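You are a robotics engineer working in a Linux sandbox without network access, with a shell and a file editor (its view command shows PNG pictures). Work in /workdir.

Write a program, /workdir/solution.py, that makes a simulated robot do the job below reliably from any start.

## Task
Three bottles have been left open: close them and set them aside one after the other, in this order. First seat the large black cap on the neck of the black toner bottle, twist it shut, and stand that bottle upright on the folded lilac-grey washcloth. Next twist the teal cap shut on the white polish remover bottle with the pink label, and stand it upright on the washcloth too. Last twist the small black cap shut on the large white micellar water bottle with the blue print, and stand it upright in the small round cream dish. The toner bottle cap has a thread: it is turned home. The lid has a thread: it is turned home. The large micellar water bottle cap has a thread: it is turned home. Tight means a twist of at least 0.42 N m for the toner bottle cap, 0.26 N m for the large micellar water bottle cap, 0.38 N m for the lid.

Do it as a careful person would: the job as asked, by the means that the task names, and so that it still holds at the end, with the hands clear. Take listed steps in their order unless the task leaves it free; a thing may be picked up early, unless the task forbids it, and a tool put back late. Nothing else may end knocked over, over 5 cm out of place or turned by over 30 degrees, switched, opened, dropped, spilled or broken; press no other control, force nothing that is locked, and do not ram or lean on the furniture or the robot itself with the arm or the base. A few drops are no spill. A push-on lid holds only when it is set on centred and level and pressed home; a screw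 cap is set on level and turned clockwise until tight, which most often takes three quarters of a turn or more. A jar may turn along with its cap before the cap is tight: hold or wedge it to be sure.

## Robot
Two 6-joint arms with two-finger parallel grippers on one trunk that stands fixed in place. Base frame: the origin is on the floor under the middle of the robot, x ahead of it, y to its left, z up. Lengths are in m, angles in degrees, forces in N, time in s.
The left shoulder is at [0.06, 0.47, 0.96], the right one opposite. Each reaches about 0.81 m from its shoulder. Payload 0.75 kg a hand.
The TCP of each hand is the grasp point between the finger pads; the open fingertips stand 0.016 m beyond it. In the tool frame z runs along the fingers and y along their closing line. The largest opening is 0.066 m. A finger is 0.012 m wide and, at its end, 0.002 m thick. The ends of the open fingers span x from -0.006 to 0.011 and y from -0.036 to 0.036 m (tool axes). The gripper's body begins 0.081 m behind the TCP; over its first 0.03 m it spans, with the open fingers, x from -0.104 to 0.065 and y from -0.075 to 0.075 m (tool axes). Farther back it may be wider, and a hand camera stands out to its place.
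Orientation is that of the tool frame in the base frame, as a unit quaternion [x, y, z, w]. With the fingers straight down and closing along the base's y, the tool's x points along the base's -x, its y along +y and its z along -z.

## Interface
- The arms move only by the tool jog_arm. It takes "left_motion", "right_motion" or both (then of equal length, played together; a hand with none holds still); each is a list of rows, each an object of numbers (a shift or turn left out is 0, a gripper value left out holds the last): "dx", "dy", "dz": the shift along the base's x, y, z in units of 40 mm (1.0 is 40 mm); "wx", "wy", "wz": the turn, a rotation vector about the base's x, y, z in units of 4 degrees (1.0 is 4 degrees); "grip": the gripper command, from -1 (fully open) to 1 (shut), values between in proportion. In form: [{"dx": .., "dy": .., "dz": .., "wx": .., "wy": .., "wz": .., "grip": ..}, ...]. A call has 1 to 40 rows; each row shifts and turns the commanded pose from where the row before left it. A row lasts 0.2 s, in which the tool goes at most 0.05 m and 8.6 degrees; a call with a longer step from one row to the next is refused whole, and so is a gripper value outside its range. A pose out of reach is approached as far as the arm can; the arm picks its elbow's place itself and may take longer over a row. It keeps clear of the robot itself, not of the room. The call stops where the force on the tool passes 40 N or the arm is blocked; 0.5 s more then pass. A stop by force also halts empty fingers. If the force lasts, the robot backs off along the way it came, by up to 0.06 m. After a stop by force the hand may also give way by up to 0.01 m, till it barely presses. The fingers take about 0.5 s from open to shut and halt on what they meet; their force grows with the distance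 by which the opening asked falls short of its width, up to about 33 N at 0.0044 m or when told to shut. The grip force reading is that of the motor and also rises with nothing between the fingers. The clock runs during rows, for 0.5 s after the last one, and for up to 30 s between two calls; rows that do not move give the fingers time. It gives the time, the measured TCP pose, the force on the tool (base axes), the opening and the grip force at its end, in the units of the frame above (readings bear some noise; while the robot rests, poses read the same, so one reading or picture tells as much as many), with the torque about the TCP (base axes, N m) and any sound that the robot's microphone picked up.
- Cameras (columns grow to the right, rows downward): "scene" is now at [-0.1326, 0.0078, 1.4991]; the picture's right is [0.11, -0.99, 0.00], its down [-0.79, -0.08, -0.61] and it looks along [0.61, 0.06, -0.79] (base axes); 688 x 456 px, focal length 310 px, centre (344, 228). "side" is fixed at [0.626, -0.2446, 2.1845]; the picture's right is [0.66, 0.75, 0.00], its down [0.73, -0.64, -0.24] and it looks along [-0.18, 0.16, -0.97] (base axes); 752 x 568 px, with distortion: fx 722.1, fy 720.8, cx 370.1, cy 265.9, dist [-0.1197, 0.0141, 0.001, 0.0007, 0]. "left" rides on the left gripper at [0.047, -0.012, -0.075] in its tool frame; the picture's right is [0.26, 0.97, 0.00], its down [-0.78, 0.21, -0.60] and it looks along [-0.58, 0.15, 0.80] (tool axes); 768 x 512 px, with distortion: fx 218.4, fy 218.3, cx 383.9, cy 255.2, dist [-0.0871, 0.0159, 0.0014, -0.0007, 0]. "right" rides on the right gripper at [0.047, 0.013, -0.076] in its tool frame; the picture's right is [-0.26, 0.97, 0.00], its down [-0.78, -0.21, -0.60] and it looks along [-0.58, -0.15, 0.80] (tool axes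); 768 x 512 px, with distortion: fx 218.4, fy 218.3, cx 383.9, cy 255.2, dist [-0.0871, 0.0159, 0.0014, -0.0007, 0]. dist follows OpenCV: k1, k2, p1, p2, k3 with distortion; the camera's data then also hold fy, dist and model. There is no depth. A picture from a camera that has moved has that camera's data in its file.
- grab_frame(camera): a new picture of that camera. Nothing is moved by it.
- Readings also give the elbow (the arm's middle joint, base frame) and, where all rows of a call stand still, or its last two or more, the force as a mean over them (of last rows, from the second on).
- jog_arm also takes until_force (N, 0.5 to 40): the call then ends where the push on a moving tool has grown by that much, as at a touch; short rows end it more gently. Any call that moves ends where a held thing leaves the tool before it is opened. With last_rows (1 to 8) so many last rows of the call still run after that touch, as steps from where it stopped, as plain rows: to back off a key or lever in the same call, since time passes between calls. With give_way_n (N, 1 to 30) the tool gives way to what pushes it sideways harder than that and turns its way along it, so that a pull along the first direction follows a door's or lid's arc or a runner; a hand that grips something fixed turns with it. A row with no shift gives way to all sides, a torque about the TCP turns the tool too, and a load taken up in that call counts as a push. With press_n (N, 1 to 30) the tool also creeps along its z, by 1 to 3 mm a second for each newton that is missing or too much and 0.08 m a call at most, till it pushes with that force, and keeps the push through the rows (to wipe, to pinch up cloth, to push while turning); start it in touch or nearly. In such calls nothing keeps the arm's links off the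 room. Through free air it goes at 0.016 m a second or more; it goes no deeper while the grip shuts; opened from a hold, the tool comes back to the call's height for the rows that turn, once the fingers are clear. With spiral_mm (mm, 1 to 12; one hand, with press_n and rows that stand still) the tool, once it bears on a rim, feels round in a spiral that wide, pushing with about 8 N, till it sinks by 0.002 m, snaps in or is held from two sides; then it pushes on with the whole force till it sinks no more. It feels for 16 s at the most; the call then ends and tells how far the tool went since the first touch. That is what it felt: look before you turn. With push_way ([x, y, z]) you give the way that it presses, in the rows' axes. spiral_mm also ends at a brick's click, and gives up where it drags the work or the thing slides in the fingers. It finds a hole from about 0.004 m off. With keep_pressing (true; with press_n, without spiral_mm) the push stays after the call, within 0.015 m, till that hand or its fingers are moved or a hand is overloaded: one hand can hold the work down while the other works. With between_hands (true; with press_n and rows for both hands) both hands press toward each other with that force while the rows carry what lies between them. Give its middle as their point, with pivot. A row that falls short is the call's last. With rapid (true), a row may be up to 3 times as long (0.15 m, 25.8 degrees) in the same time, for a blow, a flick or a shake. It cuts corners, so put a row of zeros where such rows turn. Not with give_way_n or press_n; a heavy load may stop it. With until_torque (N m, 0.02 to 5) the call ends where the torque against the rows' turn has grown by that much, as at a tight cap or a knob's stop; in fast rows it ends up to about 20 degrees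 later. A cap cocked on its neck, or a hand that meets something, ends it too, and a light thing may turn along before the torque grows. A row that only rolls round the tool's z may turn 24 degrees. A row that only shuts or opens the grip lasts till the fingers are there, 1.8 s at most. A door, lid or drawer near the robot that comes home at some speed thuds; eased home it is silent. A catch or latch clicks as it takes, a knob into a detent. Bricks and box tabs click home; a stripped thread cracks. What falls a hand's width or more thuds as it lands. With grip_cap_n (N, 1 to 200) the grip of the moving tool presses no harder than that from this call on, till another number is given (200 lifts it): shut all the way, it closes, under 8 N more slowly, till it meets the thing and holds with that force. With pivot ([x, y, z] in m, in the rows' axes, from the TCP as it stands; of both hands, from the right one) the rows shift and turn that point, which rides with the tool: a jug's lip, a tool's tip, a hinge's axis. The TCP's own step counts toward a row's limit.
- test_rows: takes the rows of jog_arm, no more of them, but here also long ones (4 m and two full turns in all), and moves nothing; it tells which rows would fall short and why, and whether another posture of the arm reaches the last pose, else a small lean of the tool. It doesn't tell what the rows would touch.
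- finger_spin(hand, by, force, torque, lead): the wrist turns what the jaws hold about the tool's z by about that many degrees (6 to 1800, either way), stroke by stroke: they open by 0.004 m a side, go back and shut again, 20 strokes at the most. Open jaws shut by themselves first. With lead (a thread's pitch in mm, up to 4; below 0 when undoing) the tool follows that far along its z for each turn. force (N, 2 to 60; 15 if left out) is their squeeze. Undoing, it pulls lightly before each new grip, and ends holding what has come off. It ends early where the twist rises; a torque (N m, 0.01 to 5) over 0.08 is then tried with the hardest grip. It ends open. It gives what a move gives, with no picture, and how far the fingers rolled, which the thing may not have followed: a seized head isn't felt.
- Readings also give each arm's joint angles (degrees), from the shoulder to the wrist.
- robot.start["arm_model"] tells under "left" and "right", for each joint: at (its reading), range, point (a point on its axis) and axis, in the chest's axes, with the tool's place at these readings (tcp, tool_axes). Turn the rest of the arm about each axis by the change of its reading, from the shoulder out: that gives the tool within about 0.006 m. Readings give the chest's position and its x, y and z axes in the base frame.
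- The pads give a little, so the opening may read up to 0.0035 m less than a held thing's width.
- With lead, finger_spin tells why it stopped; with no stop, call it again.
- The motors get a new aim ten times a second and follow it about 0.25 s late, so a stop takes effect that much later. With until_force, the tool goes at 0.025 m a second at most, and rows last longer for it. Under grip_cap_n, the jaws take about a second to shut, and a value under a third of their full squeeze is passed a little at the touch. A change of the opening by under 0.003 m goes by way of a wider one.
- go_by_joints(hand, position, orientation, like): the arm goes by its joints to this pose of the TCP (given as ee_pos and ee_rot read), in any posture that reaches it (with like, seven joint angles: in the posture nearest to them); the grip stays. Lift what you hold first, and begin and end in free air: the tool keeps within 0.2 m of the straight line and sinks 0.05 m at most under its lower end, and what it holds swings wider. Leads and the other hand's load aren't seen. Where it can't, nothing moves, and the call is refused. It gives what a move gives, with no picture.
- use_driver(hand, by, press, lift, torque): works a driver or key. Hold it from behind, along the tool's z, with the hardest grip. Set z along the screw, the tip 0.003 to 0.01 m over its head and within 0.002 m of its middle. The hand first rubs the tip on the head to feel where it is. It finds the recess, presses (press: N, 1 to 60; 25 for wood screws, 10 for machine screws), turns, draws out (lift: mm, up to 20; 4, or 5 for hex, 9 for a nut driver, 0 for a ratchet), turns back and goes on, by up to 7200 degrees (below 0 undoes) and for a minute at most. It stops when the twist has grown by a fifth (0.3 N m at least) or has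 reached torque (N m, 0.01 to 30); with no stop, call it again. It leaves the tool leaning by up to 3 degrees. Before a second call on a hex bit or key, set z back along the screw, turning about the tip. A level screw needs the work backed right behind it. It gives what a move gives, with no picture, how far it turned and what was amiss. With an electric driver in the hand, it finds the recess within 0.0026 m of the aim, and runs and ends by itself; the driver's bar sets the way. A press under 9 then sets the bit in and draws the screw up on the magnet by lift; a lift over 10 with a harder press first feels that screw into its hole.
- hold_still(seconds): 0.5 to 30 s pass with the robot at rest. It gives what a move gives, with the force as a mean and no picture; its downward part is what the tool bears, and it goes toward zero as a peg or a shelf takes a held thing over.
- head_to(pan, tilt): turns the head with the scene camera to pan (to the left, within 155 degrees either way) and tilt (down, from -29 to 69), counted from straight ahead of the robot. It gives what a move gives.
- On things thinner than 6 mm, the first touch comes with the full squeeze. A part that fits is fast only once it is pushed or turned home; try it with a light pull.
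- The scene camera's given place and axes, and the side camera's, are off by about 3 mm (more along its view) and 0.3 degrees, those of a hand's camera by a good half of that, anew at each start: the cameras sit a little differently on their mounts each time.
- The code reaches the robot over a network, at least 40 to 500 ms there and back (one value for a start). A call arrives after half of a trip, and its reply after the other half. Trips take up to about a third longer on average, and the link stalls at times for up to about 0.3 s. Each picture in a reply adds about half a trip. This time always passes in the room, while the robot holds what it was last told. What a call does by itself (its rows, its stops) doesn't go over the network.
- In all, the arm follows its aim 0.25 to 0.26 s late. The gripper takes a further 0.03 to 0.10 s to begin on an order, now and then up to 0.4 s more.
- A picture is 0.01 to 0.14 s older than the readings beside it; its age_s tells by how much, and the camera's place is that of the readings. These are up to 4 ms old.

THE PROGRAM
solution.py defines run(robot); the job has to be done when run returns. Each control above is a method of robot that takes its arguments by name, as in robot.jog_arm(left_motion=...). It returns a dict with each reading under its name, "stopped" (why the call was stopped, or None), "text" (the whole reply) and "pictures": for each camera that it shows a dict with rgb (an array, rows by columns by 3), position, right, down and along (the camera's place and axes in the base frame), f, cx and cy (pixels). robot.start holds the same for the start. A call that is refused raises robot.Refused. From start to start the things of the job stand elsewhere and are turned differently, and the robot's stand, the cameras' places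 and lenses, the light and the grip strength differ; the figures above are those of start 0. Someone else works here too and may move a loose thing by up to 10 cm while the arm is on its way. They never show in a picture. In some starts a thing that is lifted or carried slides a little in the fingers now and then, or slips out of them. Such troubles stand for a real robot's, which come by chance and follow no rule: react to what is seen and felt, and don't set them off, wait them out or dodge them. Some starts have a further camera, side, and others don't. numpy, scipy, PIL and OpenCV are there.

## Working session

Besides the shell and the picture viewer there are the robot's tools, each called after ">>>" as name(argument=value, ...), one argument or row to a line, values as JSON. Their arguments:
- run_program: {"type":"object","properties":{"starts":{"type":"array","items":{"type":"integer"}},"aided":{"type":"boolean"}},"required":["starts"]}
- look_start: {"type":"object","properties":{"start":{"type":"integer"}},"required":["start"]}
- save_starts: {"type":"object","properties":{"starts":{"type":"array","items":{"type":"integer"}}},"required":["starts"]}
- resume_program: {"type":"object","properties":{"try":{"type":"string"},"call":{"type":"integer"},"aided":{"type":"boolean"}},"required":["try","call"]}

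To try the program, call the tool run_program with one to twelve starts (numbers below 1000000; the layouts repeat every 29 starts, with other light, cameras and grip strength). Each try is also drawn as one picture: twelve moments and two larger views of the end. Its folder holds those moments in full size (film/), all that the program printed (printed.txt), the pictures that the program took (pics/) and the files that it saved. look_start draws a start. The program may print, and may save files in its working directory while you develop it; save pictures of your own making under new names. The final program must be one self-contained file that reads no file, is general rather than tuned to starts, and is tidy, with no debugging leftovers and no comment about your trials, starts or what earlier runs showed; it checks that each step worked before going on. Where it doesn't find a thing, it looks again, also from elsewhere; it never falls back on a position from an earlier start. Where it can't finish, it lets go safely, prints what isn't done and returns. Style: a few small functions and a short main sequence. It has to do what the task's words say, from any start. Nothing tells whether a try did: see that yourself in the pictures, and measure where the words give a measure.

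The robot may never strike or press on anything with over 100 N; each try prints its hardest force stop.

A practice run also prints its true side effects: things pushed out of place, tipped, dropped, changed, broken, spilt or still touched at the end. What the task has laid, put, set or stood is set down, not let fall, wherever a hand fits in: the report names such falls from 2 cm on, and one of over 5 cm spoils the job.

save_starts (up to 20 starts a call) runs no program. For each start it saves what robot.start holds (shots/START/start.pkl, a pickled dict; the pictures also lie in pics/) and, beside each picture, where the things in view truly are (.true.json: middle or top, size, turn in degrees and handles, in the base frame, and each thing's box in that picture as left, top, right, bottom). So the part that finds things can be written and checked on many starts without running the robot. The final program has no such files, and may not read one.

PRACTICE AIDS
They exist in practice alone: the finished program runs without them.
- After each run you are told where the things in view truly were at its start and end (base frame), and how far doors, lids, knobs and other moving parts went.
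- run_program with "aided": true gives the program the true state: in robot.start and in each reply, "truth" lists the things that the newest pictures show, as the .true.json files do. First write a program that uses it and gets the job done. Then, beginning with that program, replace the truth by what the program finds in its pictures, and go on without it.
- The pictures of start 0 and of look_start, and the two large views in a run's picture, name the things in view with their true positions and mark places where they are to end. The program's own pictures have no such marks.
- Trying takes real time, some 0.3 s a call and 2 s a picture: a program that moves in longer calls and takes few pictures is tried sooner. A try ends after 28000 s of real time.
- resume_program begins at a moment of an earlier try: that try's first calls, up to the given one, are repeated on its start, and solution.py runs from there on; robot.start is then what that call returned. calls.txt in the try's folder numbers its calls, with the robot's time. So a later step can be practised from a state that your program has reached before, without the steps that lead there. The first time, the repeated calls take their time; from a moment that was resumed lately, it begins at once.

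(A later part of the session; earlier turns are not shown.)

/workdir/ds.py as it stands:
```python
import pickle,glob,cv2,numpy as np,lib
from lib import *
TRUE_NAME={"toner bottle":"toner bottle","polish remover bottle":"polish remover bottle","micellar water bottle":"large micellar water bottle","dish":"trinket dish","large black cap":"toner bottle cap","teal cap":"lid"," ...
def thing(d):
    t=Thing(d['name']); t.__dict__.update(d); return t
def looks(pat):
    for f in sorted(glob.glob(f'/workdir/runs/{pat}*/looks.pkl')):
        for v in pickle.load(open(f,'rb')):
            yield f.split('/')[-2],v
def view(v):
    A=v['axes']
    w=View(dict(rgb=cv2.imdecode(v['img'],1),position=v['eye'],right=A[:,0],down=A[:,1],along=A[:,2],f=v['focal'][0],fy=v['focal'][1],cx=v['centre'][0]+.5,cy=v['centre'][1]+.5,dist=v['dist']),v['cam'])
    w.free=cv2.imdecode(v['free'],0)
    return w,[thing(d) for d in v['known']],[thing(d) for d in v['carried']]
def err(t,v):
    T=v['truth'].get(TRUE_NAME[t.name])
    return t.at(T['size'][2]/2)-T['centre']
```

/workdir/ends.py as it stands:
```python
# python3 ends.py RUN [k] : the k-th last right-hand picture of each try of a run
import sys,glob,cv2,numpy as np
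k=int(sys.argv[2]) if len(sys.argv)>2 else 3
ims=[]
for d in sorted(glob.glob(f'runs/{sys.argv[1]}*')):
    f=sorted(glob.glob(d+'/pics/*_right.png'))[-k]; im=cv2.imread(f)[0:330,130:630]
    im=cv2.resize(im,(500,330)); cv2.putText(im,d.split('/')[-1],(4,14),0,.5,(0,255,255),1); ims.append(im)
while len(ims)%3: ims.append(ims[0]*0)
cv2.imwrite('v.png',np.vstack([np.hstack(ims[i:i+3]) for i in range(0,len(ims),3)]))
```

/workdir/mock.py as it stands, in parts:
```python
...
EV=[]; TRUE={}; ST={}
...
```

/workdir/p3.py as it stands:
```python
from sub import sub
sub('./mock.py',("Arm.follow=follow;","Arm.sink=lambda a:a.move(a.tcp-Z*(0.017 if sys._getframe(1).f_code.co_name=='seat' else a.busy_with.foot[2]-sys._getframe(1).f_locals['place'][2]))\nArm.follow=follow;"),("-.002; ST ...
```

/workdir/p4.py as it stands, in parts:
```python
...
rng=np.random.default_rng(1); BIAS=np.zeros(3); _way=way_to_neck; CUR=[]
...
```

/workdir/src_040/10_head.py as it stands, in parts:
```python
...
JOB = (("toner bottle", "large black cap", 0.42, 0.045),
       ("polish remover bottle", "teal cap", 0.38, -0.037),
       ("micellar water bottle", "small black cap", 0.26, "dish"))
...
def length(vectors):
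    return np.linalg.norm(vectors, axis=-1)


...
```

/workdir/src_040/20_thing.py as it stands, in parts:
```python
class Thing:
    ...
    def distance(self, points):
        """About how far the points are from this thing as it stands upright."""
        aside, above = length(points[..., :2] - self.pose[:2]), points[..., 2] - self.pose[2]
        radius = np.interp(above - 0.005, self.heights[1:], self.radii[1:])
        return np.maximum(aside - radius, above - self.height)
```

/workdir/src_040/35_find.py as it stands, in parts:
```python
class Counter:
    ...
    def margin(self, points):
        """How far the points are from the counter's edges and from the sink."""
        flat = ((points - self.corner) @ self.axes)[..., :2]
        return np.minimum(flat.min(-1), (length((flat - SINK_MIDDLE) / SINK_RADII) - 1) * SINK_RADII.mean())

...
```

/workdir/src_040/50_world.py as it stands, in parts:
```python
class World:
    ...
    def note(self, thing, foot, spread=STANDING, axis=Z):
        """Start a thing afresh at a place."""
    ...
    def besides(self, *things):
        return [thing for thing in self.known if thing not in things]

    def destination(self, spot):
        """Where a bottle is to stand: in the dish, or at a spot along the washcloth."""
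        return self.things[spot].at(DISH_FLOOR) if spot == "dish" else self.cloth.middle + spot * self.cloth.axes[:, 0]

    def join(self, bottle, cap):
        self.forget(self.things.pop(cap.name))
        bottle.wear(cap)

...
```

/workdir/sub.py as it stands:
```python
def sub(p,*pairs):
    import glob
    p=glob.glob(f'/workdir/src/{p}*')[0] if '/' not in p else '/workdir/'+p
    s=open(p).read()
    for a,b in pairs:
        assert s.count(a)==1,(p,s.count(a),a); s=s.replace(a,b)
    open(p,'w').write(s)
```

>>> run_program(
  starts=[2024,2025,2026,2027,2028,2049,2078,2055,2057,2043,2046,2107],
)

```text
start 2024: the program ran to its end; ended at 597 s after 372 calls; force stops 0; side effects: none; picture: runs/040_start2024/film.png
truly, at the start (base frame, m): toner bottle middle [0.361, -0.141, 0.898], turned 55.0 degrees; washcloth middle [0.589, 0.177, 0.825], its own corners [[0.654, 0.322, 0.823], [0.438, 0.142, 0.823], [0.441, 0.136, 0.829], [0.656, 0.316, 0.829]], 53% lying open; polish remover bottle middle [0.455, -0.129, 0.886], turned -107.0 degrees; large micellar water bottle middle [0.513, -0.278, 0.887], turned 135.0 degrees; trinket dish middle [0.445, 0.007, 0.837], turned -135.0 degrees; toner bottle cap middle [0.304, -0.078, 0.84], turned -135.0 degrees; lid middle [0.346, -0.035, 0.829], turned -135.0 degrees; large micellar water bottle cap middle [0.396, -0.071, 0.829], turned -135.0 degrees
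truly, at the end (base frame, m): toner bottle middle [0.627, 0.207, 0.906], turned 87.0 degrees; washcloth middle [0.589, 0.177, 0.825], its own corners [[0.654, 0.322, 0.823], [0.439, 0.142, 0.823], [0.441, 0.136, 0.829], [0.656, 0.316, 0.829]], 52% lying open; polish remover bottle middle [0.561, 0.152, 0.895], turned -72.0 degrees; large micellar water bottle middle [0.446, 0.005, 0.892], turned 161.0 degrees; trinket dish middle [0.446, 0.007, 0.837], turned -135.0 degrees; toner bottle cap middle [0.628, 0.208, 0.99], turned 106.0 degrees; lid middle [0.56, 0.152, 0.956], turned 67.0 degrees; door knob middle [0.57, -0.591, 0.977], turned to -0.0 degrees (shut 0.0, open 50.0); large micellar water bottle cap middle [0.446, 0.005, 0.954], turned 109.0 degrees
truly, parts that move: door knob turns from 0 (shut) to 50 (open) degrees: -0 at the start, -0 to -0 on the way, -0 at the end; cold tap turns from 0 (shut) to 120 (open) degrees: 0 at the start, 0 to 0 on the way, 0 at the end; hot tap turns from 0 (shut) to 120 (open) degrees: 0 at the start, 0 to 0 on the way, 0 at the end; floss box lid turns from 0 (shut) to 110 (open) degrees: -0 at the start, -0 to -0 on the way, -0 at the end
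Trouble: the left hand has no firm hold of the micellar water bottle

start 2025: the program ran to its end; ended at 664 s after 356 calls; force stops 0; side effects: none; picture: runs/040_start2025/film.png
truly, at the start (base frame, m): toner bottle middle [0.403, -0.208, 0.898], turned 125.0 degrees; washcloth middle [0.625, 0.141, 0.825], its own corners [[0.689, 0.286, 0.823], [0.474, 0.107, 0.823], [0.476, 0.1, 0.829], [0.691, 0.28, 0.829]], 53% lying open; polish remover bottle middle [0.512, -0.245, 0.886], turned -141.0 degrees; large micellar water bottle middle [0.557, -0.335, 0.887], turned 106.0 degrees; trinket dish middle [0.477, 0.001, 0.837], turned 132.0 degrees; toner bottle cap middle [0.339, -0.113, 0.84], turned -135.0 degrees; lid middle [0.382, -0.071, 0.829], turned -135.0 degrees; large micellar water bottle cap middle [0.431, -0.106, 0.829], turned -135.0 degrees
truly, at the end (base frame, m): toner bottle middle [0.662, 0.172, 0.906], turned 165.0 degrees; washcloth middle [0.625, 0.141, 0.825], its own corners [[0.689, 0.286, 0.823], [0.474, 0.107, 0.823], [0.476, 0.101, 0.829], [0.691, 0.28, 0.829]], 52% lying open; polish remover bottle middle [0.594, 0.119, 0.895], turned -101.0 degrees; large micellar water bottle middle [0.482, 0.002, 0.892], turned 158.0 degrees; trinket dish middle [0.477, 0.001, 0.837], turned 132.0 degrees; toner bottle cap middle [0.662, 0.174, 0.99], turned 93.0 degrees; lid middle [0.594, 0.12, 0.956], turned -157.0 degrees
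truly, parts that move: door knob turns from 0 (shut) to 50 (open) degrees: -0 at the start, -0 to -0 on the way, -0 at the end; cold tap turns from 0 (shut) to 120 (open) degrees: 0 at the start, 0 to 0 on the way, 0 at the end; hot tap turns from 0 (shut) to 120 (open) degrees: 0 at the start, 0 to 0 on the way, 0 at the end; floss box lid turns from 0 (shut) to 110 (open) degrees: -0 at the start, -0 to -0 on the way, -0 at the end

start 2026: the program ran to its end; ended at 685 s after 433 calls; force stops 0; side effects: none; picture: runs/040_start2026/film.png
truly, at the start (base frame, m): toner bottle middle [0.397, -0.107, 0.898], turned 4.0 degrees; washcloth middle [0.589, 0.247, 0.825], its own corners [[0.654, 0.393, 0.823], [0.438, 0.213, 0.823], [0.441, 0.207, 0.829], [0.656, 0.386, 0.829]], 53% lying open; polish remover bottle middle [0.484, -0.074, 0.886], turned 78.0 degrees; large micellar water bottle middle [0.534, -0.238, 0.887], turned -87.0 degrees; trinket dish middle [0.436, 0.091, 0.837], turned -35.0 degrees; toner bottle cap middle [0.304, -0.007, 0.84], turned -135.0 degrees; lid middle [0.346, 0.035, 0.829], turned -135.0 degrees; large micellar water bottle cap middle [0.396, 0.0, 0.829], turned -135.0 degrees
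truly, at the end (base frame, m): toner bottle middle [0.637, 0.29, 0.906], turned 44.0 degrees; washcloth middle [0.589, 0.247, 0.825], its own corners [[0.654, 0.393, 0.823], [0.439, 0.213, 0.823], [0.441, 0.207, 0.829], [0.656, 0.386, 0.829]], 53% lying open; polish remover bottle middle [0.57, 0.236, 0.895], turned 117.0 degrees; large micellar water bottle middle [0.45, 0.05, 0.892], turned -61.0 degrees; trinket dish middle [0.448, 0.05, 0.837], turned -32.0 degrees; toner bottle cap middle [0.637, 0.29, 0.99], turned 138.0 degrees; lid middle [0.571, 0.236, 0.956], turned 146.0 degrees; door knob middle [0.57, -0.52, 0.977], turned to -0.0 degrees (shut 0.0, open 50.0); room door middle [0.344, -0.746, 1.029], turned to 0.0 degrees (shut 0.0, open 92.0); large micellar water bottle cap middle [0.45, 0.05, 0.954], turned 92.0 degrees
truly, parts that move: door knob turns from 0 (shut) to 50 (open) degrees: -0 at the start, -0 to -0 on the way, -0 at the end; room door turns from 0 (shut) to 92 (open) degrees: 0 at the start, 0 to 0 on the way, 0 at the end; cold tap turns from 0 (shut) to 120 (open) degrees: 0 at the start, 0 to 0 on the way, 0 at the end; latch bolt slides from 0 (shut) to 13 (open) mm: -0 at the start, -0 to -0 on the way, -0 at the end; hot tap turns from 0 (shut) to 120 (open) degrees: 0 at the start, 0 to 0 on the way, 0 at the end; floss box lid turns from 0 (shut) to 110 (open) degrees: -0 at the start, -0 to -0 on the way, -0 at the end
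Trouble: the dish has been moved
Trouble: the left hand has no firm hold of the micellar water bottle

start 2027: the program ran to its end; ended at 545 s after 309 calls; force stops 0; side effects: none; picture: runs/040_start2027/film.png
truly, at the start (base frame, m): toner bottle middle [0.342, -0.133, 0.898], turned -95.0 degrees; washcloth middle [0.589, 0.177, 0.825], its own corners [[0.654, 0.322, 0.823], [0.438, 0.142, 0.823], [0.441, 0.136, 0.829], [0.656, 0.316, 0.829]], 53% lying open; polish remover bottle middle [0.498, -0.143, 0.886], turned -122.0 degrees; large micellar water bottle middle [0.515, -0.252, 0.887], turned -174.0 degrees; trinket dish middle [0.419, 0.036, 0.837], turned -46.0 degrees; toner bottle cap middle [0.304, -0.078, 0.84], turned -135.0 degrees; lid middle [0.346, -0.035, 0.829], turned -135.0 degrees; large micellar water bottle cap middle [0.396, -0.071, 0.829], turned -135.0 degrees; door knob middle [0.57, -0.591, 0.977], turned to -0.0 degrees (shut 0.0, open 50.0)
truly, at the end (base frame, m): toner bottle middle [0.628, 0.205, 0.906], turned -57.0 degrees; washcloth middle [0.589, 0.177, 0.825], its own corners [[0.654, 0.322, 0.823], [0.438, 0.142, 0.823], [0.441, 0.136, 0.829], [0.656, 0.316, 0.829]], 53% lying open; polish remover bottle middle [0.557, 0.147, 0.895], turned -88.0 degrees; large micellar water bottle middle [0.418, 0.037, 0.892], turned -145.0 degrees; trinket dish middle [0.419, 0.036, 0.837], turned -46.0 degrees; toner bottle cap middle [0.628, 0.205, 0.99], turned 113.0 degrees; lid middle [0.555, 0.146, 0.956], turned 86.0 degrees; door knob middle [0.57, -0.591, 0.977], turned to -0.0 degrees (shut 0.0, open 50.0); large micellar water bottle cap middle [0.418, 0.037, 0.954], turned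 113.0 degrees
truly, parts that move: door knob turns from 0 (shut) to 50 (open) degrees: -0 at the start, -0 to -0 on the way, -0 at the end; cold tap turns from 0 (shut) to 120 (open) degrees: 0 at the start, 0 to 0 on the way, 0 at the end; hot tap turns from 0 (shut) to 120 (open) degrees: 0 at the start, 0 to 0 on the way, 0 at the end; floss box lid turns from 0 (shut) to 110 (open) degrees: -0 at the start, -0 to -0 on the way, -0 at the end

start 2028: the program ran to its end; ended at 634 s after 347 calls; force stops 0; side effects: none; picture: runs/040_start2028/film.png
truly, at the start (base frame, m): toner bottle middle [0.368, -0.101, 0.898], turned 113.0 degrees; washcloth middle [0.625, 0.212, 0.825], its own corners [[0.689, 0.357, 0.823], [0.474, 0.177, 0.823], [0.476, 0.171, 0.829], [0.691, 0.351, 0.829]], 53% lying open; polish remover bottle middle [0.46, -0.088, 0.886], turned -159.0 degrees; large micellar water bottle middle [0.494, -0.219, 0.887], turned -20.0 degrees; trinket dish middle [0.462, 0.05, 0.837], turned -134.0 degrees; toner bottle cap middle [0.339, -0.042, 0.84], turned -135.0 degrees; lid middle [0.382, 0.0, 0.829], turned -135.0 degrees; large micellar water bottle cap middle [0.431, -0.035, 0.829], turned -135.0 degrees
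truly, at the end (base frame, m): toner bottle middle [0.669, 0.25, 0.906], turned 145.0 degrees; washcloth middle [0.625, 0.212, 0.825], its own corners [[0.689, 0.357, 0.823], [0.474, 0.178, 0.823], [0.476, 0.171, 0.829], [0.691, 0.351, 0.829]], 53% lying open; polish remover bottle middle [0.608, 0.197, 0.895], turned -128.0 degrees; large micellar water bottle middle [0.464, 0.048, 0.892], turned 3.0 degrees; trinket dish middle [0.463, 0.049, 0.837], turned -134.0 degrees; toner bottle cap middle [0.669, 0.25, 0.99], turned 95.0 degrees; lid middle [0.608, 0.198, 0.956], turned 175.0 degrees; door knob middle [0.605, -0.555, 0.977], turned to -0.0 degrees (shut 0.0, open 50.0); large micellar water bottle cap middle [0.464, 0.048, 0.954], turned 117.0 degrees
truly, parts that move: door knob turns from 0 (shut) to 50 (open) degrees: -0 at the start, -0 to -0 on the way, -0 at the end; cold tap turns from 0 (shut) to 120 (open) degrees: 0 at the start, 0 to 0 on the way, 0 at the end; latch bolt slides from 0 (shut) to 13 (open) mm: -0 at the start, -0 to -0 on the way, -0 at the end; hot tap turns from 0 (shut) to 120 (open) degrees: 0 at the start, 0 to 0 on the way, 0 at the end; floss box lid turns from 0 (shut) to 110 (open) degrees: -0 at the start, -0 to -0 on the way, -0 at the end

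start 2049: the program ran to its end; ended at 593 s after 351 calls; force stops 0; side effects: none; picture: runs/040_start2049/film.png
truly, at the start (base frame, m): toner bottle middle [0.397, -0.086, 0.898], turned -90.0 degrees; washcloth middle [0.625, 0.212, 0.825], its own corners [[0.689, 0.357, 0.823], [0.474, 0.177, 0.823], [0.476, 0.171, 0.829], [0.691, 0.351, 0.829]], 53% lying open; polish remover bottle middle [0.508, -0.088, 0.886], turned 178.0 degrees; large micellar water bottle middle [0.57, -0.201, 0.887], turned -3.0 degrees; trinket dish middle [0.496, 0.048, 0.837], turned -123.0 degrees; toner bottle cap middle [0.339, -0.042, 0.84], turned -135.0 degrees; lid middle [0.382, 0.0, 0.829], turned -135.0 degrees; large micellar water bottle cap middle [0.431, -0.035, 0.829], turned -135.0 degrees
truly, at the end (base frame, m): toner bottle middle [0.655, 0.252, 0.906], turned -57.0 degrees; washcloth middle [0.625, 0.212, 0.825], its own corners [[0.689, 0.357, 0.823], [0.474, 0.177, 0.823], [0.476, 0.172, 0.829], [0.691, 0.351, 0.829]], 53% lying open; polish remover bottle middle [0.587, 0.192, 0.895], turned -149.0 degrees; large micellar water bottle middle [0.494, 0.046, 0.892], turned 24.0 degrees; trinket dish middle [0.496, 0.048, 0.837], turned -123.0 degrees; toner bottle cap middle [0.655, 0.253, 0.99], turned 97.0 degrees; lid middle [0.586, 0.193, 0.956], turned -139.0 degrees; large micellar water bottle cap middle [0.494, 0.046, 0.954], turned 98.0 degrees; door knob middle [0.605, -0.555, 0.977], turned to -0.0 degrees (shut 0.0, open 50.0)
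truly, parts that move: door knob turns from 0 (shut) to 50 (open) degrees: -0 at the start, -0 to -0 on the way, -0 at the end; cold tap turns from 0 (shut) to 120 (open) degrees: 0 at the start, 0 to 0 on the way, 0 at the end; latch bolt slides from 0 (shut) to 13 (open) mm: -0 at the start, -0 to -0 on the way, -0 at the end; hot tap turns from 0 (shut) to 120 (open) degrees: 0 at the start, 0 to 0 on the way, 0 at the end

start 2078: the program ran to its end; ended at 629 s after 378 calls; force stops 0; side effects: none; picture: runs/040_start2078/film.png
truly, at the start (base frame, m): toner bottle middle [0.397, -0.086, 0.898], turned -90.0 degrees; washcloth middle [0.625, 0.212, 0.825], its own corners [[0.689, 0.357, 0.823], [0.474, 0.177, 0.823], [0.476, 0.171, 0.829], [0.691, 0.351, 0.829]], 53% lying open; polish remover bottle middle [0.508, -0.088, 0.886], turned 178.0 degrees; large micellar water bottle middle [0.57, -0.201, 0.887], turned -3.0 degrees; trinket dish middle [0.496, 0.048, 0.837], turned -123.0 degrees; toner bottle cap middle [0.339, -0.042, 0.84], turned -135.0 degrees; lid middle [0.382, 0.0, 0.829], turned -135.0 degrees; large micellar water bottle cap middle [0.431, -0.035, 0.829], turned -135.0 degrees
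truly, at the end (base frame, m): toner bottle middle [0.661, 0.237, 0.906], turned -56.0 degrees; washcloth middle [0.625, 0.212, 0.825], its own corners [[0.689, 0.357, 0.823], [0.474, 0.178, 0.823], [0.477, 0.172, 0.829], [0.691, 0.351, 0.829]], 53% lying open; polish remover bottle middle [0.593, 0.181, 0.895], turned -144.0 degrees; large micellar water bottle middle [0.494, 0.051, 0.892], turned 29.0 degrees; trinket dish middle [0.496, 0.048, 0.837], turned -123.0 degrees; toner bottle cap middle [0.662, 0.238, 0.99], turned 111.0 degrees; lid middle [0.592, 0.181, 0.956], turned 91.0 degrees; large micellar water bottle cap middle [0.494, 0.051, 0.954], turned 104.0 degrees; door knob middle [0.605, -0.555, 0.977], turned to -0.0 degrees (shut 0.0, open 50.0)
truly, parts that move: door knob turns from 0 (shut) to 50 (open) degrees: -0 at the start, -0 to -0 on the way, -0 at the end; cold tap turns from 0 (shut) to 120 (open) degrees: 0 at the start, 0 to 0 on the way, 0 at the end; latch bolt slides from 0 (shut) to 13 (open) mm: -0 at the start, -0 to -0 on the way, -0 at the end; hot tap turns from 0 (shut) to 120 (open) degrees: 0 at the start, 0 to 0 on the way, 0 at the end; floss box lid turns from 0 (shut) to 110 (open) degrees: -0 at the start, -0 to -0 on the way, -0 at the end

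start 2055: the program ran to its end; ended at 743 s after 479 calls; force stops 0; side effects: none; picture: runs/040_start2055/film.png
truly, at the start (base frame, m): toner bottle middle [0.397, -0.107, 0.898], turned 4.0 degrees; washcloth middle [0.589, 0.247, 0.825], its own corners [[0.654, 0.393, 0.823], [0.438, 0.213, 0.823], [0.441, 0.207, 0.829], [0.656, 0.386, 0.829]], 53% lying open; polish remover bottle middle [0.484, -0.074, 0.886], turned 78.0 degrees; large micellar water bottle middle [0.534, -0.238, 0.887], turned -87.0 degrees; trinket dish middle [0.436, 0.091, 0.837], turned -35.0 degrees; toner bottle cap middle [0.304, -0.007, 0.84], turned -135.0 degrees; lid middle [0.346, 0.035, 0.829], turned -135.0 degrees; large micellar water bottle cap middle [0.396, 0.0, 0.829], turned -135.0 degrees
truly, at the end (base frame, m): toner bottle middle [0.623, 0.281, 0.906], turned 40.0 degrees; washcloth middle [0.589, 0.247, 0.825], its own corners [[0.654, 0.393, 0.823], [0.439, 0.213, 0.823], [0.441, 0.207, 0.829], [0.656, 0.386, 0.829]], 53% lying open; polish remover bottle middle [0.56, 0.23, 0.895], turned 111.0 degrees; large micellar water bottle middle [0.439, 0.089, 0.892], turned -53.0 degrees; trinket dish middle [0.436, 0.091, 0.837], turned -35.0 degrees; toner bottle cap middle [0.623, 0.28, 0.99], turned 136.0 degrees; lid middle [0.56, 0.229, 0.956], turned 110.0 degrees; door knob middle [0.57, -0.52, 0.977], turned to -0.0 degrees (shut 0.0, open 50.0); large micellar water bottle cap middle [0.439, 0.089, 0.954], turned 103.0 degrees; room door middle [0.344, -0.746, 1.029], turned to 0.0 degrees (shut 0.0, open 92.0)
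truly, parts that move: door knob turns from 0 (shut) to 50 (open) degrees: -0 at the start, -0 to -0 on the way, -0 at the end; room door turns from 0 (shut) to 92 (open) degrees: 0 at the start, 0 to 0 on the way, 0 at the end; cold tap turns from 0 (shut) to 120 (open) degrees: 0 at the start, 0 to 0 on the way, 0 at the end; latch bolt slides from 0 (shut) to 13 (open) mm: -0 at the start, -0 to -0 on the way, -0 at the end; hot tap turns from 0 (shut) to 120 (open) degrees: 0 at the start, 0 to 0 on the way, 0 at the end; floss box lid turns from 0 (shut) to 110 (open) degrees: -0 at the start, -0 to -0 on the way, -0 at the end
Trouble: the small black cap has slipped
Trouble: the left hand has no firm hold of the micellar water bottle

start 2057: the program ran to its end; ended at 541 s after 332 calls; force stops 0; side effects: none; picture: runs/040_start2057/film.png
truly, at the start (base frame, m): toner bottle middle [0.368, -0.101, 0.898], turned 112.0 degrees; washcloth middle [0.625, 0.212, 0.825], its own corners [[0.689, 0.357, 0.823], [0.474, 0.177, 0.823], [0.476, 0.171, 0.829], [0.691, 0.351, 0.829]], 53% lying open; polish remover bottle middle [0.46, -0.088, 0.886], turned -159.0 degrees; large micellar water bottle middle [0.494, -0.219, 0.887], turned -20.0 degrees; trinket dish middle [0.462, 0.049, 0.837], turned -134.0 degrees; toner bottle cap middle [0.339, -0.042, 0.84], turned -135.0 degrees; lid middle [0.382, 0.0, 0.829], turned -135.0 degrees; large micellar water bottle cap middle [0.431, -0.035, 0.829], turned -135.0 degrees; door knob middle [0.605, -0.555, 0.977], turned to -0.0 degrees (shut 0.0, open 50.0)
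truly, at the end (base frame, m): toner bottle middle [0.672, 0.246, 0.906], turned 137.0 degrees; washcloth middle [0.625, 0.212, 0.825], its own corners [[0.689, 0.357, 0.823], [0.474, 0.178, 0.823], [0.477, 0.171, 0.829], [0.691, 0.351, 0.829]], 52% lying open; polish remover bottle middle [0.608, 0.192, 0.895], turned -126.0 degrees; large micellar water bottle middle [0.463, 0.048, 0.892], turned 5.0 degrees; trinket dish middle [0.463, 0.049, 0.837], turned -134.0 degrees; toner bottle cap middle [0.672, 0.248, 0.99], turned 88.0 degrees; lid middle [0.607, 0.193, 0.956], turned 175.0 degrees; door knob middle [0.605, -0.555, 0.977], turned to -0.0 degrees (shut 0.0, open 50.0); large micellar water bottle cap middle [0.463, 0.048, 0.954], turned 117.0 degrees
truly, parts that move: door knob turns from 0 (shut) to 50 (open) degrees: -0 at the start, -0 to -0 on the way, -0 at the end; cold tap turns from 0 (shut) to 120 (open) degrees: 0 at the start, 0 to 0 on the way, 0 at the end; latch bolt slides from 0 (shut) to 13 (open) mm: -0 at the start, -0 to -0 on the way, -0 at the end; hot tap turns from 0 (shut) to 120 (open) degrees: 0 at the start, 0 to 0 on the way, 0 at the end; floss box lid turns from 0 (shut) to 110 (open) degrees: -0 at the start, -0 to -0 on the way, -0 at the end

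start 2043: the program ran to its end; ended at 579 s after 342 calls; force stops 0; side effects: none; picture: runs/040_start2043/film.png
truly, at the start (base frame, m): toner bottle middle [0.43, -0.143, 0.898], turned -128.0 degrees; washcloth middle [0.66, 0.177, 0.825], its own corners [[0.724, 0.322, 0.823], [0.509, 0.142, 0.823], [0.512, 0.136, 0.829], [0.726, 0.316, 0.829]], 53% lying open; polish remover bottle middle [0.503, -0.12, 0.886], turned -112.0 degrees; large micellar water bottle middle [0.595, -0.268, 0.887], turned 89.0 degrees; trinket dish middle [0.53, -0.004, 0.837], turned -139.0 degrees; toner bottle cap middle [0.375, -0.078, 0.84], turned -135.0 degrees; lid middle [0.417, -0.035, 0.829], turned -135.0 degrees; large micellar water bottle cap middle [0.467, -0.071, 0.829], turned -135.0 degrees
truly, at the end (base frame, m): toner bottle middle [0.704, 0.202, 0.906], turned -90.0 degrees; washcloth middle [0.661, 0.176, 0.825], its own corners [[0.724, 0.322, 0.823], [0.51, 0.142, 0.823], [0.512, 0.136, 0.829], [0.726, 0.316, 0.829]], 53% lying open; polish remover bottle middle [0.65, 0.141, 0.895], turned -84.0 degrees; large micellar water bottle middle [0.526, -0.003, 0.892], turned 119.0 degrees; trinket dish middle [0.53, -0.004, 0.837], turned -139.0 degrees; toner bottle cap middle [0.704, 0.203, 0.99], turned 97.0 degrees; lid middle [0.65, 0.141, 0.956], turned 27.0 degrees
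truly, parts that move: door knob turns from 0 (shut) to 50 (open) degrees: -0 at the start, -0 to -0 on the way, -0 at the end; cold tap turns from 0 (shut) to 120 (open) degrees: 0 at the start, 0 to 0 on the way, 0 at the end; latch bolt slides from 0 (shut) to 13 (open) mm: -0 at the start, -0 to -0 on the way, -0 at the end; hot tap turns from 0 (shut) to 120 (open) degrees: 0 at the start, 0 to 0 on the way, 0 at the end; floss box lid turns from 0 (shut) to 110 (open) degrees: -0 at the start, -0 to -0 on the way, -0 at the end

start 2046: the program ran to its end; ended at 542 s after 334 calls; force stops 0; side effects: none; picture: runs/040_start2046/film.png
truly, at the start (base frame, m): toner bottle middle [0.419, -0.15, 0.898], turned 113.0 degrees; washcloth middle [0.66, 0.177, 0.825], its own corners [[0.724, 0.322, 0.823], [0.509, 0.142, 0.823], [0.512, 0.136, 0.829], [0.726, 0.316, 0.829]], 53% lying open; polish remover bottle middle [0.508, -0.127, 0.886], turned -164.0 degrees; large micellar water bottle middle [0.566, -0.231, 0.887], turned 49.0 degrees; trinket dish middle [0.537, -0.002, 0.837], turned 93.0 degrees; toner bottle cap middle [0.375, -0.078, 0.84], turned -135.0 degrees; lid middle [0.417, -0.035, 0.829], turned -135.0 degrees; large micellar water bottle cap middle [0.467, -0.071, 0.829], turned -135.0 degrees
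truly, at the end (base frame, m): toner bottle middle [0.691, 0.207, 0.906], turned 143.0 degrees; washcloth middle [0.66, 0.176, 0.825], its own corners [[0.724, 0.322, 0.823], [0.51, 0.142, 0.823], [0.512, 0.136, 0.829], [0.726, 0.316, 0.829]], 53% lying open; polish remover bottle middle [0.628, 0.146, 0.895], turned -126.0 degrees; large micellar water bottle middle [0.535, -0.002, 0.892], turned 85.0 degrees; trinket dish middle [0.537, -0.002, 0.837], turned 93.0 degrees; toner bottle cap middle [0.691, 0.207, 0.99], turned 103.0 degrees; lid middle [0.628, 0.147, 0.956], turned -134.0 degrees
truly, parts that move: door knob turns from 0 (shut) to 50 (open) degrees: -0 at the start, -0 to -0 on the way, -0 at the end; cold tap turns from 0 (shut) to 120 (open) degrees: 0 at the start, 0 to 0 on the way, 0 at the end; latch bolt slides from 0 (shut) to 13 (open) mm: -0 at the start, -0 to -0 on the way, -0 at the end; hot tap turns from 0 (shut) to 120 (open) degrees: 0 at the start, 0 to 0 on the way, 0 at the end; floss box lid turns from 0 (shut) to 110 (open) degrees: -0 at the start, -0 to -0 on the way, -0 at the end

start 2107: the program ran to its end; ended at 529 s after 344 calls; force stops 0; side effects: none; picture: runs/040_start2107/film.png
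truly, at the start (base frame, m): toner bottle middle [0.397, -0.086, 0.898], turned -90.0 degrees; washcloth middle [0.625, 0.212, 0.825], its own corners [[0.689, 0.357, 0.823], [0.474, 0.177, 0.823], [0.476, 0.171, 0.829], [0.691, 0.351, 0.829]], 53% lying open; polish remover bottle middle [0.508, -0.088, 0.886], turned 178.0 degrees; large micellar water bottle middle [0.57, -0.201, 0.887], turned -3.0 degrees; trinket dish middle [0.496, 0.048, 0.837], turned -123.0 degrees; toner bottle cap middle [0.339, -0.042, 0.84], turned -135.0 degrees; lid middle [0.382, 0.0, 0.829], turned -135.0 degrees; large micellar water bottle cap middle [0.431, -0.035, 0.829], turned -135.0 degrees
truly, at the end (base frame, m): toner bottle middle [0.66, 0.246, 0.906], turned -53.0 degrees; washcloth middle [0.625, 0.212, 0.825], its own corners [[0.689, 0.357, 0.823], [0.474, 0.177, 0.823], [0.476, 0.171, 0.829], [0.691, 0.351, 0.829]], 53% lying open; polish remover bottle middle [0.6, 0.191, 0.895], turned -149.0 degrees; large micellar water bottle middle [0.493, 0.047, 0.892], turned 24.0 degrees; trinket dish middle [0.496, 0.048, 0.837], turned -123.0 degrees; toner bottle cap middle [0.66, 0.246, 0.99], turned 99.0 degrees; lid middle [0.6, 0.192, 0.956], turned -140.0 degrees; door knob middle [0.605, -0.555, 0.977], turned to -0.0 degrees (shut 0.0, open 50.0); large micellar water bottle cap middle [0.493, 0.047, 0.954], turned 98.0 degrees
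truly, parts that move: door knob turns from 0 (shut) to 50 (open) degrees: -0 at the start, -0 to -0 on the way, -0 at the end; cold tap turns from 0 (shut) to 120 (open) degrees: 0 at the start, 0 to 0 on the way, 0 at the end; latch bolt slides from 0 (shut) to 13 (open) mm: -0 at the start, -0 to -0 on the way, -0 at the end; hot tap turns from 0 (shut) to 120 (open) degrees: 0 at the start, 0 to 0 on the way, 0 at the end; floss box lid turns from 0 (shut) to 110 (open) degrees: -0 at the start, -0 to -0 on the way, -0 at the end
```

```bash
cd /workdir && python3 ends.py 040 2; ls runs/040_start2026/pics/*_scene.png | xargs -n1 basename | tr '\n' ' '
```

```text
000_scene.png 006_scene.png 010_scene.png 026_scene.png 084_scene.png 086_scene.png 088_scene.png 090_scene.png 092_scene.png 094_scene.png 096_scene.png 097_scene.png 111_scene.png 124_scene.png 127_scene.png 134_scene.png 137_scene.png 236_scene.png 238_scene.png 240_scene.png 242_scene.png 244_scene.png 246_scene.png 248_scene.png 249_scene.png 261_scene.png 273_scene.png 280_scene.png 399_scene.png 415_scene.png 441_scene.png 443_scene.png 445_scene.png 447_scene.png 448_scene.png 461_scene.png 
```

View /workdir/v.png

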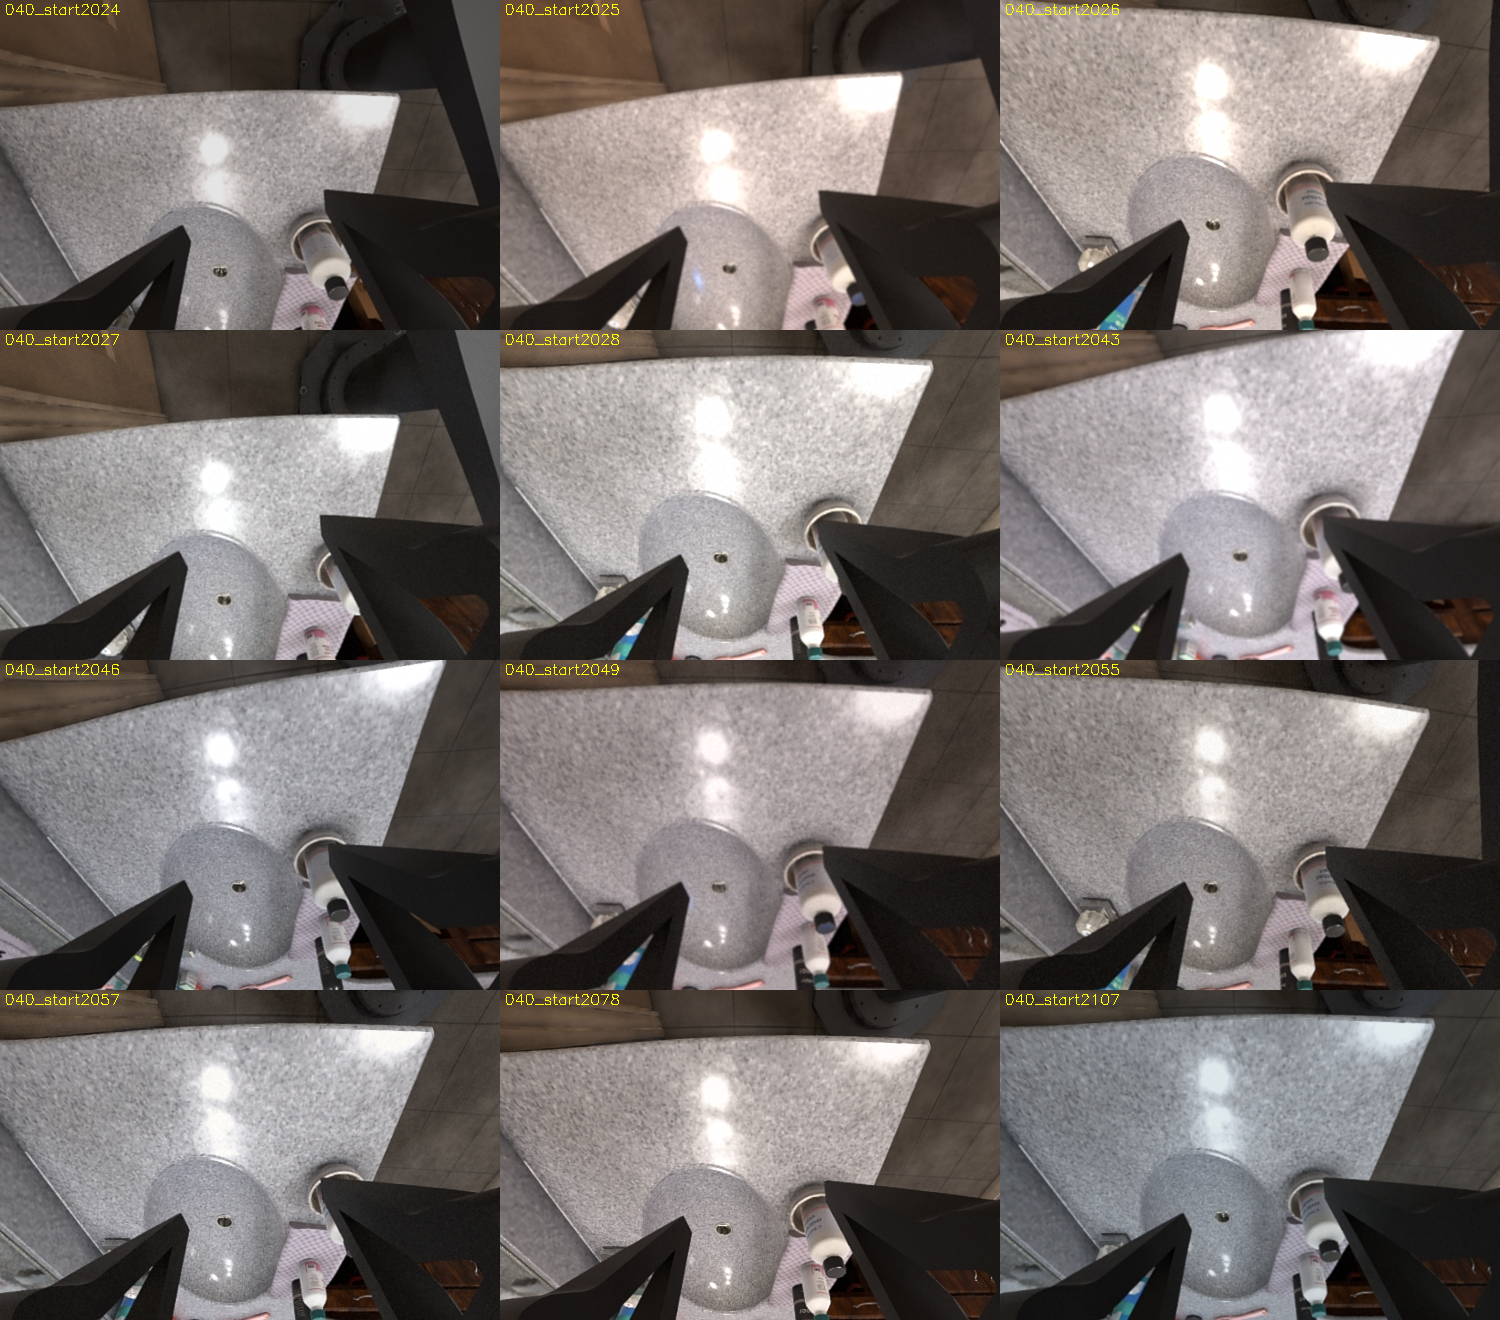

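```bash
cd /workdir && python3 - <<'E'
import cv2,numpy as np
ims=[]
for n in (26,84,86,88,90,92,94,96,97,111,124,127):
    im=cv2.imread(f'runs/040_start2026/pics/{n:03d}_scene.png')[110:290,180:420]; im=cv2.resize(im,None,fx=1.6,fy=1.6,interpolation=cv2.INTER_CUBIC); cv2.putText(im,str(n),(4,14),0,.5,(0,255,255),1); ims.append(im)
cv2.imwrite('v.png',np.vstack([np.hstack(ims[i:i+4]) for i in range(0,12,4)]))
E
```

```text
(no output)
```

View /workdir/v.png

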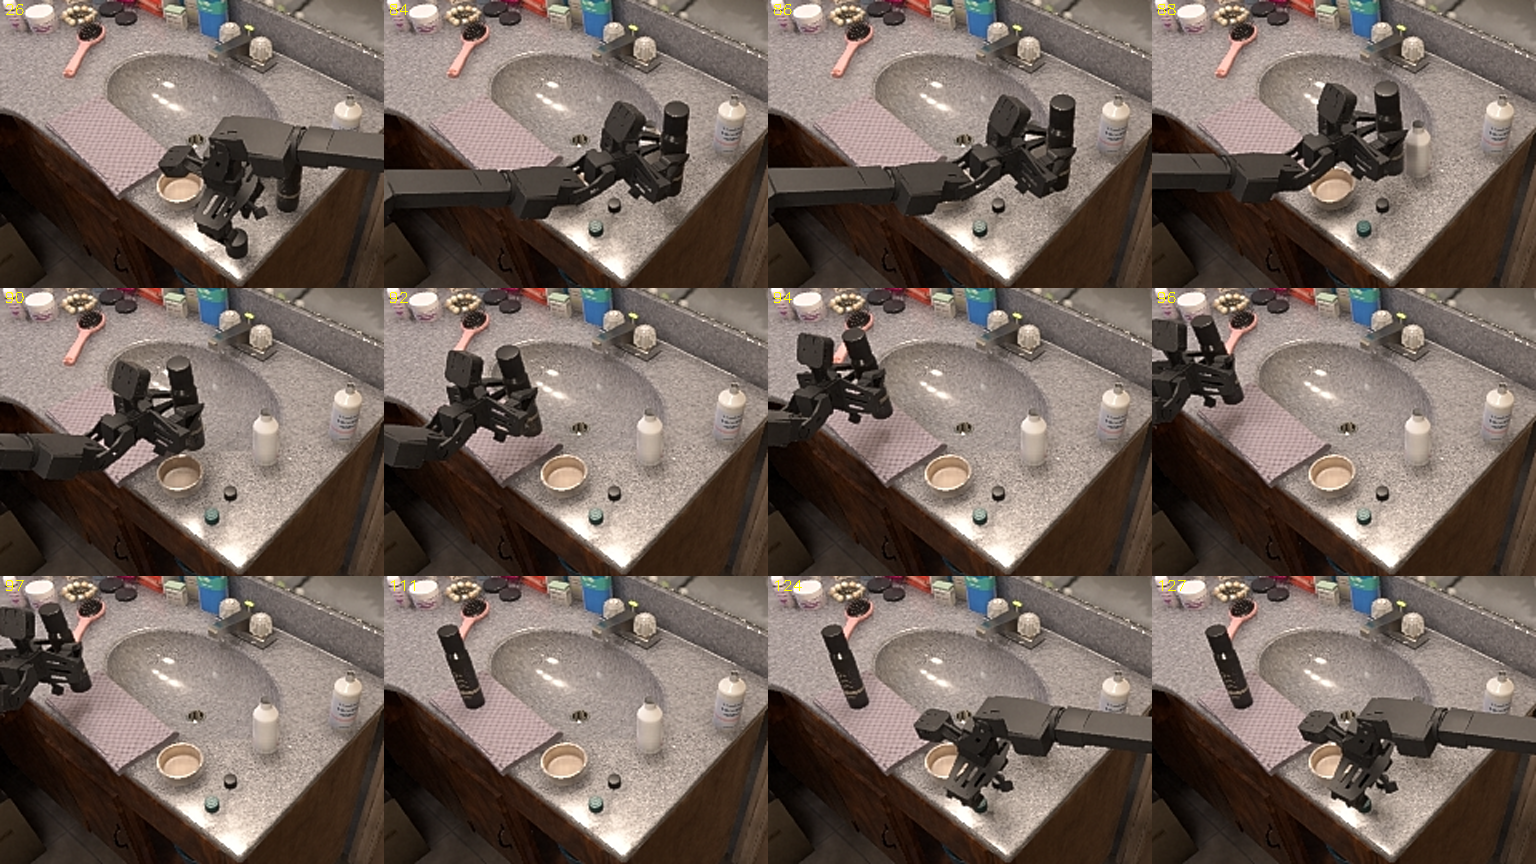

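```bash
cd /workdir && python3 - <<'E'
import cv2,numpy as np
ims=[]
for n in (134,137,236,240,244,249,261,273,280,399,415,441):
    im=cv2.imread(f'runs/040_start2026/pics/{n:03d}_scene.png')[110:290,180:420]; im=cv2.resize(im,None,fx=1.6,fy=1.6,interpolation=cv2.INTER_CUBIC); cv2.putText(im,str(n),(4,14),0,.5,(0,255,255),1); ims.append(im)
cv2.imwrite('v.png',np.vstack([np.hstack(ims[i:i+4]) for i in range(0,12,4)]))
E
ls runs/040_start2026/pics/2[5-8]*png | xargs -n1 basename | tr '\n' ' '
```

```text
261_scene.png 263_right.png 265_right.png 267_right.png 270_right.png 272_right.png 273_scene.png 280_scene.png 282_right.png 284_right.png 286_right.png 289_right.png 
```

View /workdir/v.png

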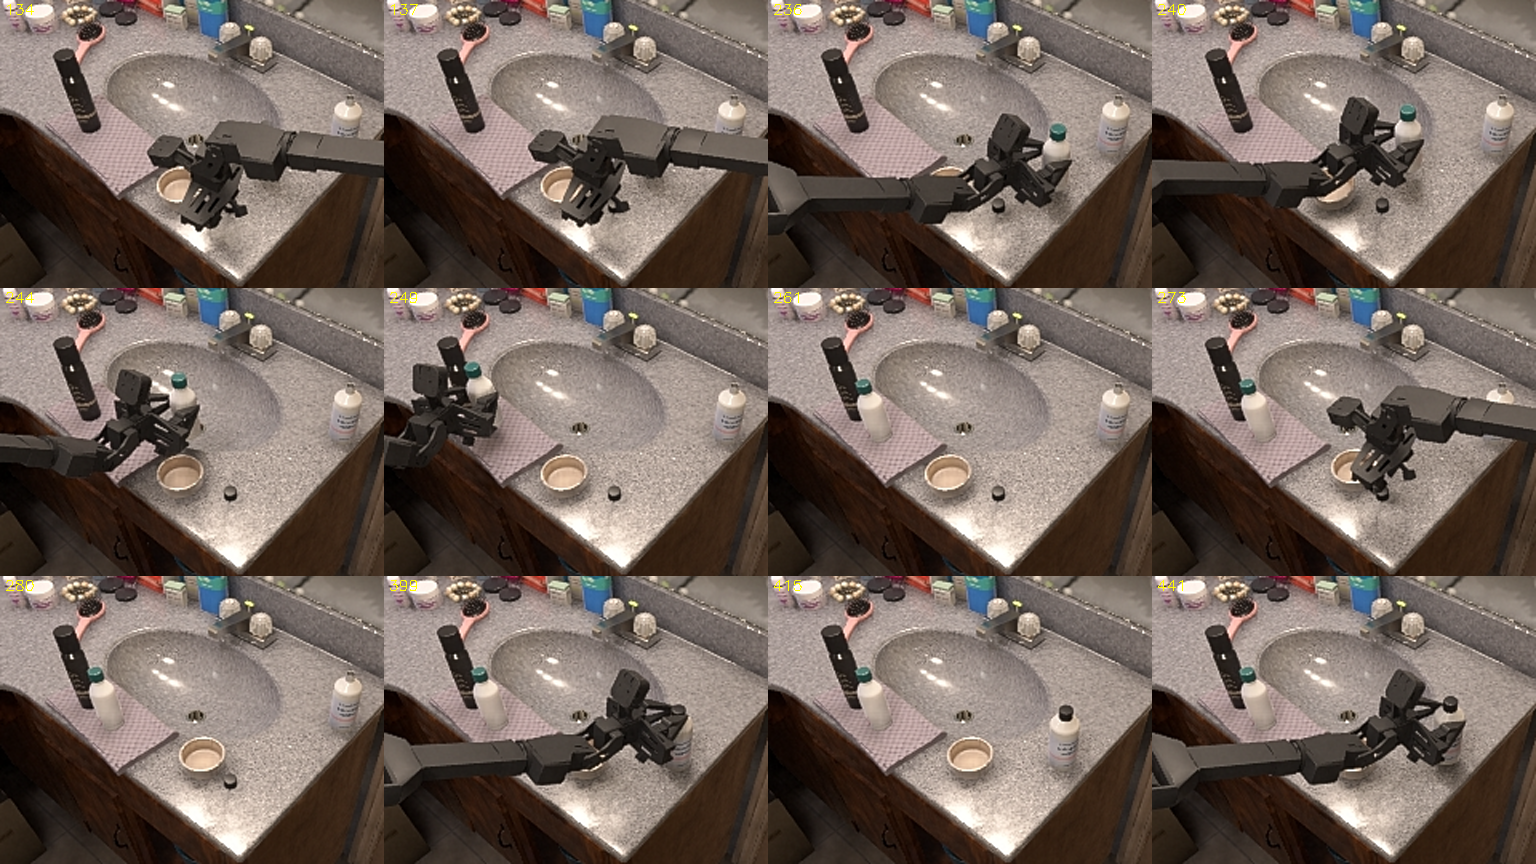

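```bash
cd /workdir && python3 - <<'E'
from sub import sub
sub('./mock.py',("LAY=[]\n","""if os.environ.get('DISH'):
    _sv=lib.survey
    def sv(w):
        if 'large black cap' in w.things:
            k,sd=map(int,os.environ['DISH'].split(',')); rng=np.random.default_rng(s+100*sd)
            for b,c,_,spot in JOB[:k]: w.join(w.things[b],w.things[c]); w.note(w.things[b],w.destination(spot))
            t=w.things['dish']
            for _ in range(5000):
                a=rng.uniform(0,6.28); d=rng.uniform(.03,.1)*np.array([np.cos(a),np.sin(a),0]); p=t.foot+d
                g=min(length(p-o.foot)-t.radius-o.radius for o in w.besides(t))
                if w.counter.margin(p)>.033 and g>.005 and w.cloth.distance(p)>.04: w.note(t,p); EV.append(f'<dish{d[:2]} gap {g*1e3:.0f}>'); break
        _sv(w)
    lib.survey=sv; lib.ROUNDS=3
LAY=[]
"""))
E
export OMP_NUM_THREADS=1
((DISH=2,1 python3 mock.py 0 28; DISH=2,2 python3 mock.py 0 28) > m1.txt & (DISH=1,3 python3 mock.py 0 28) > m2.txt; wait); grep -c . m1.txt m2.txt; grep Trouble m1.txt m2.txt | cut -c1-230;  sort -t'(' -k2 m1.txt m2.txt | head -6 | cut -c1-200
```

```text
Still running in the background as job /tmp/bash_jobs.1000/9dc9e22586aa (pid 12962).
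```

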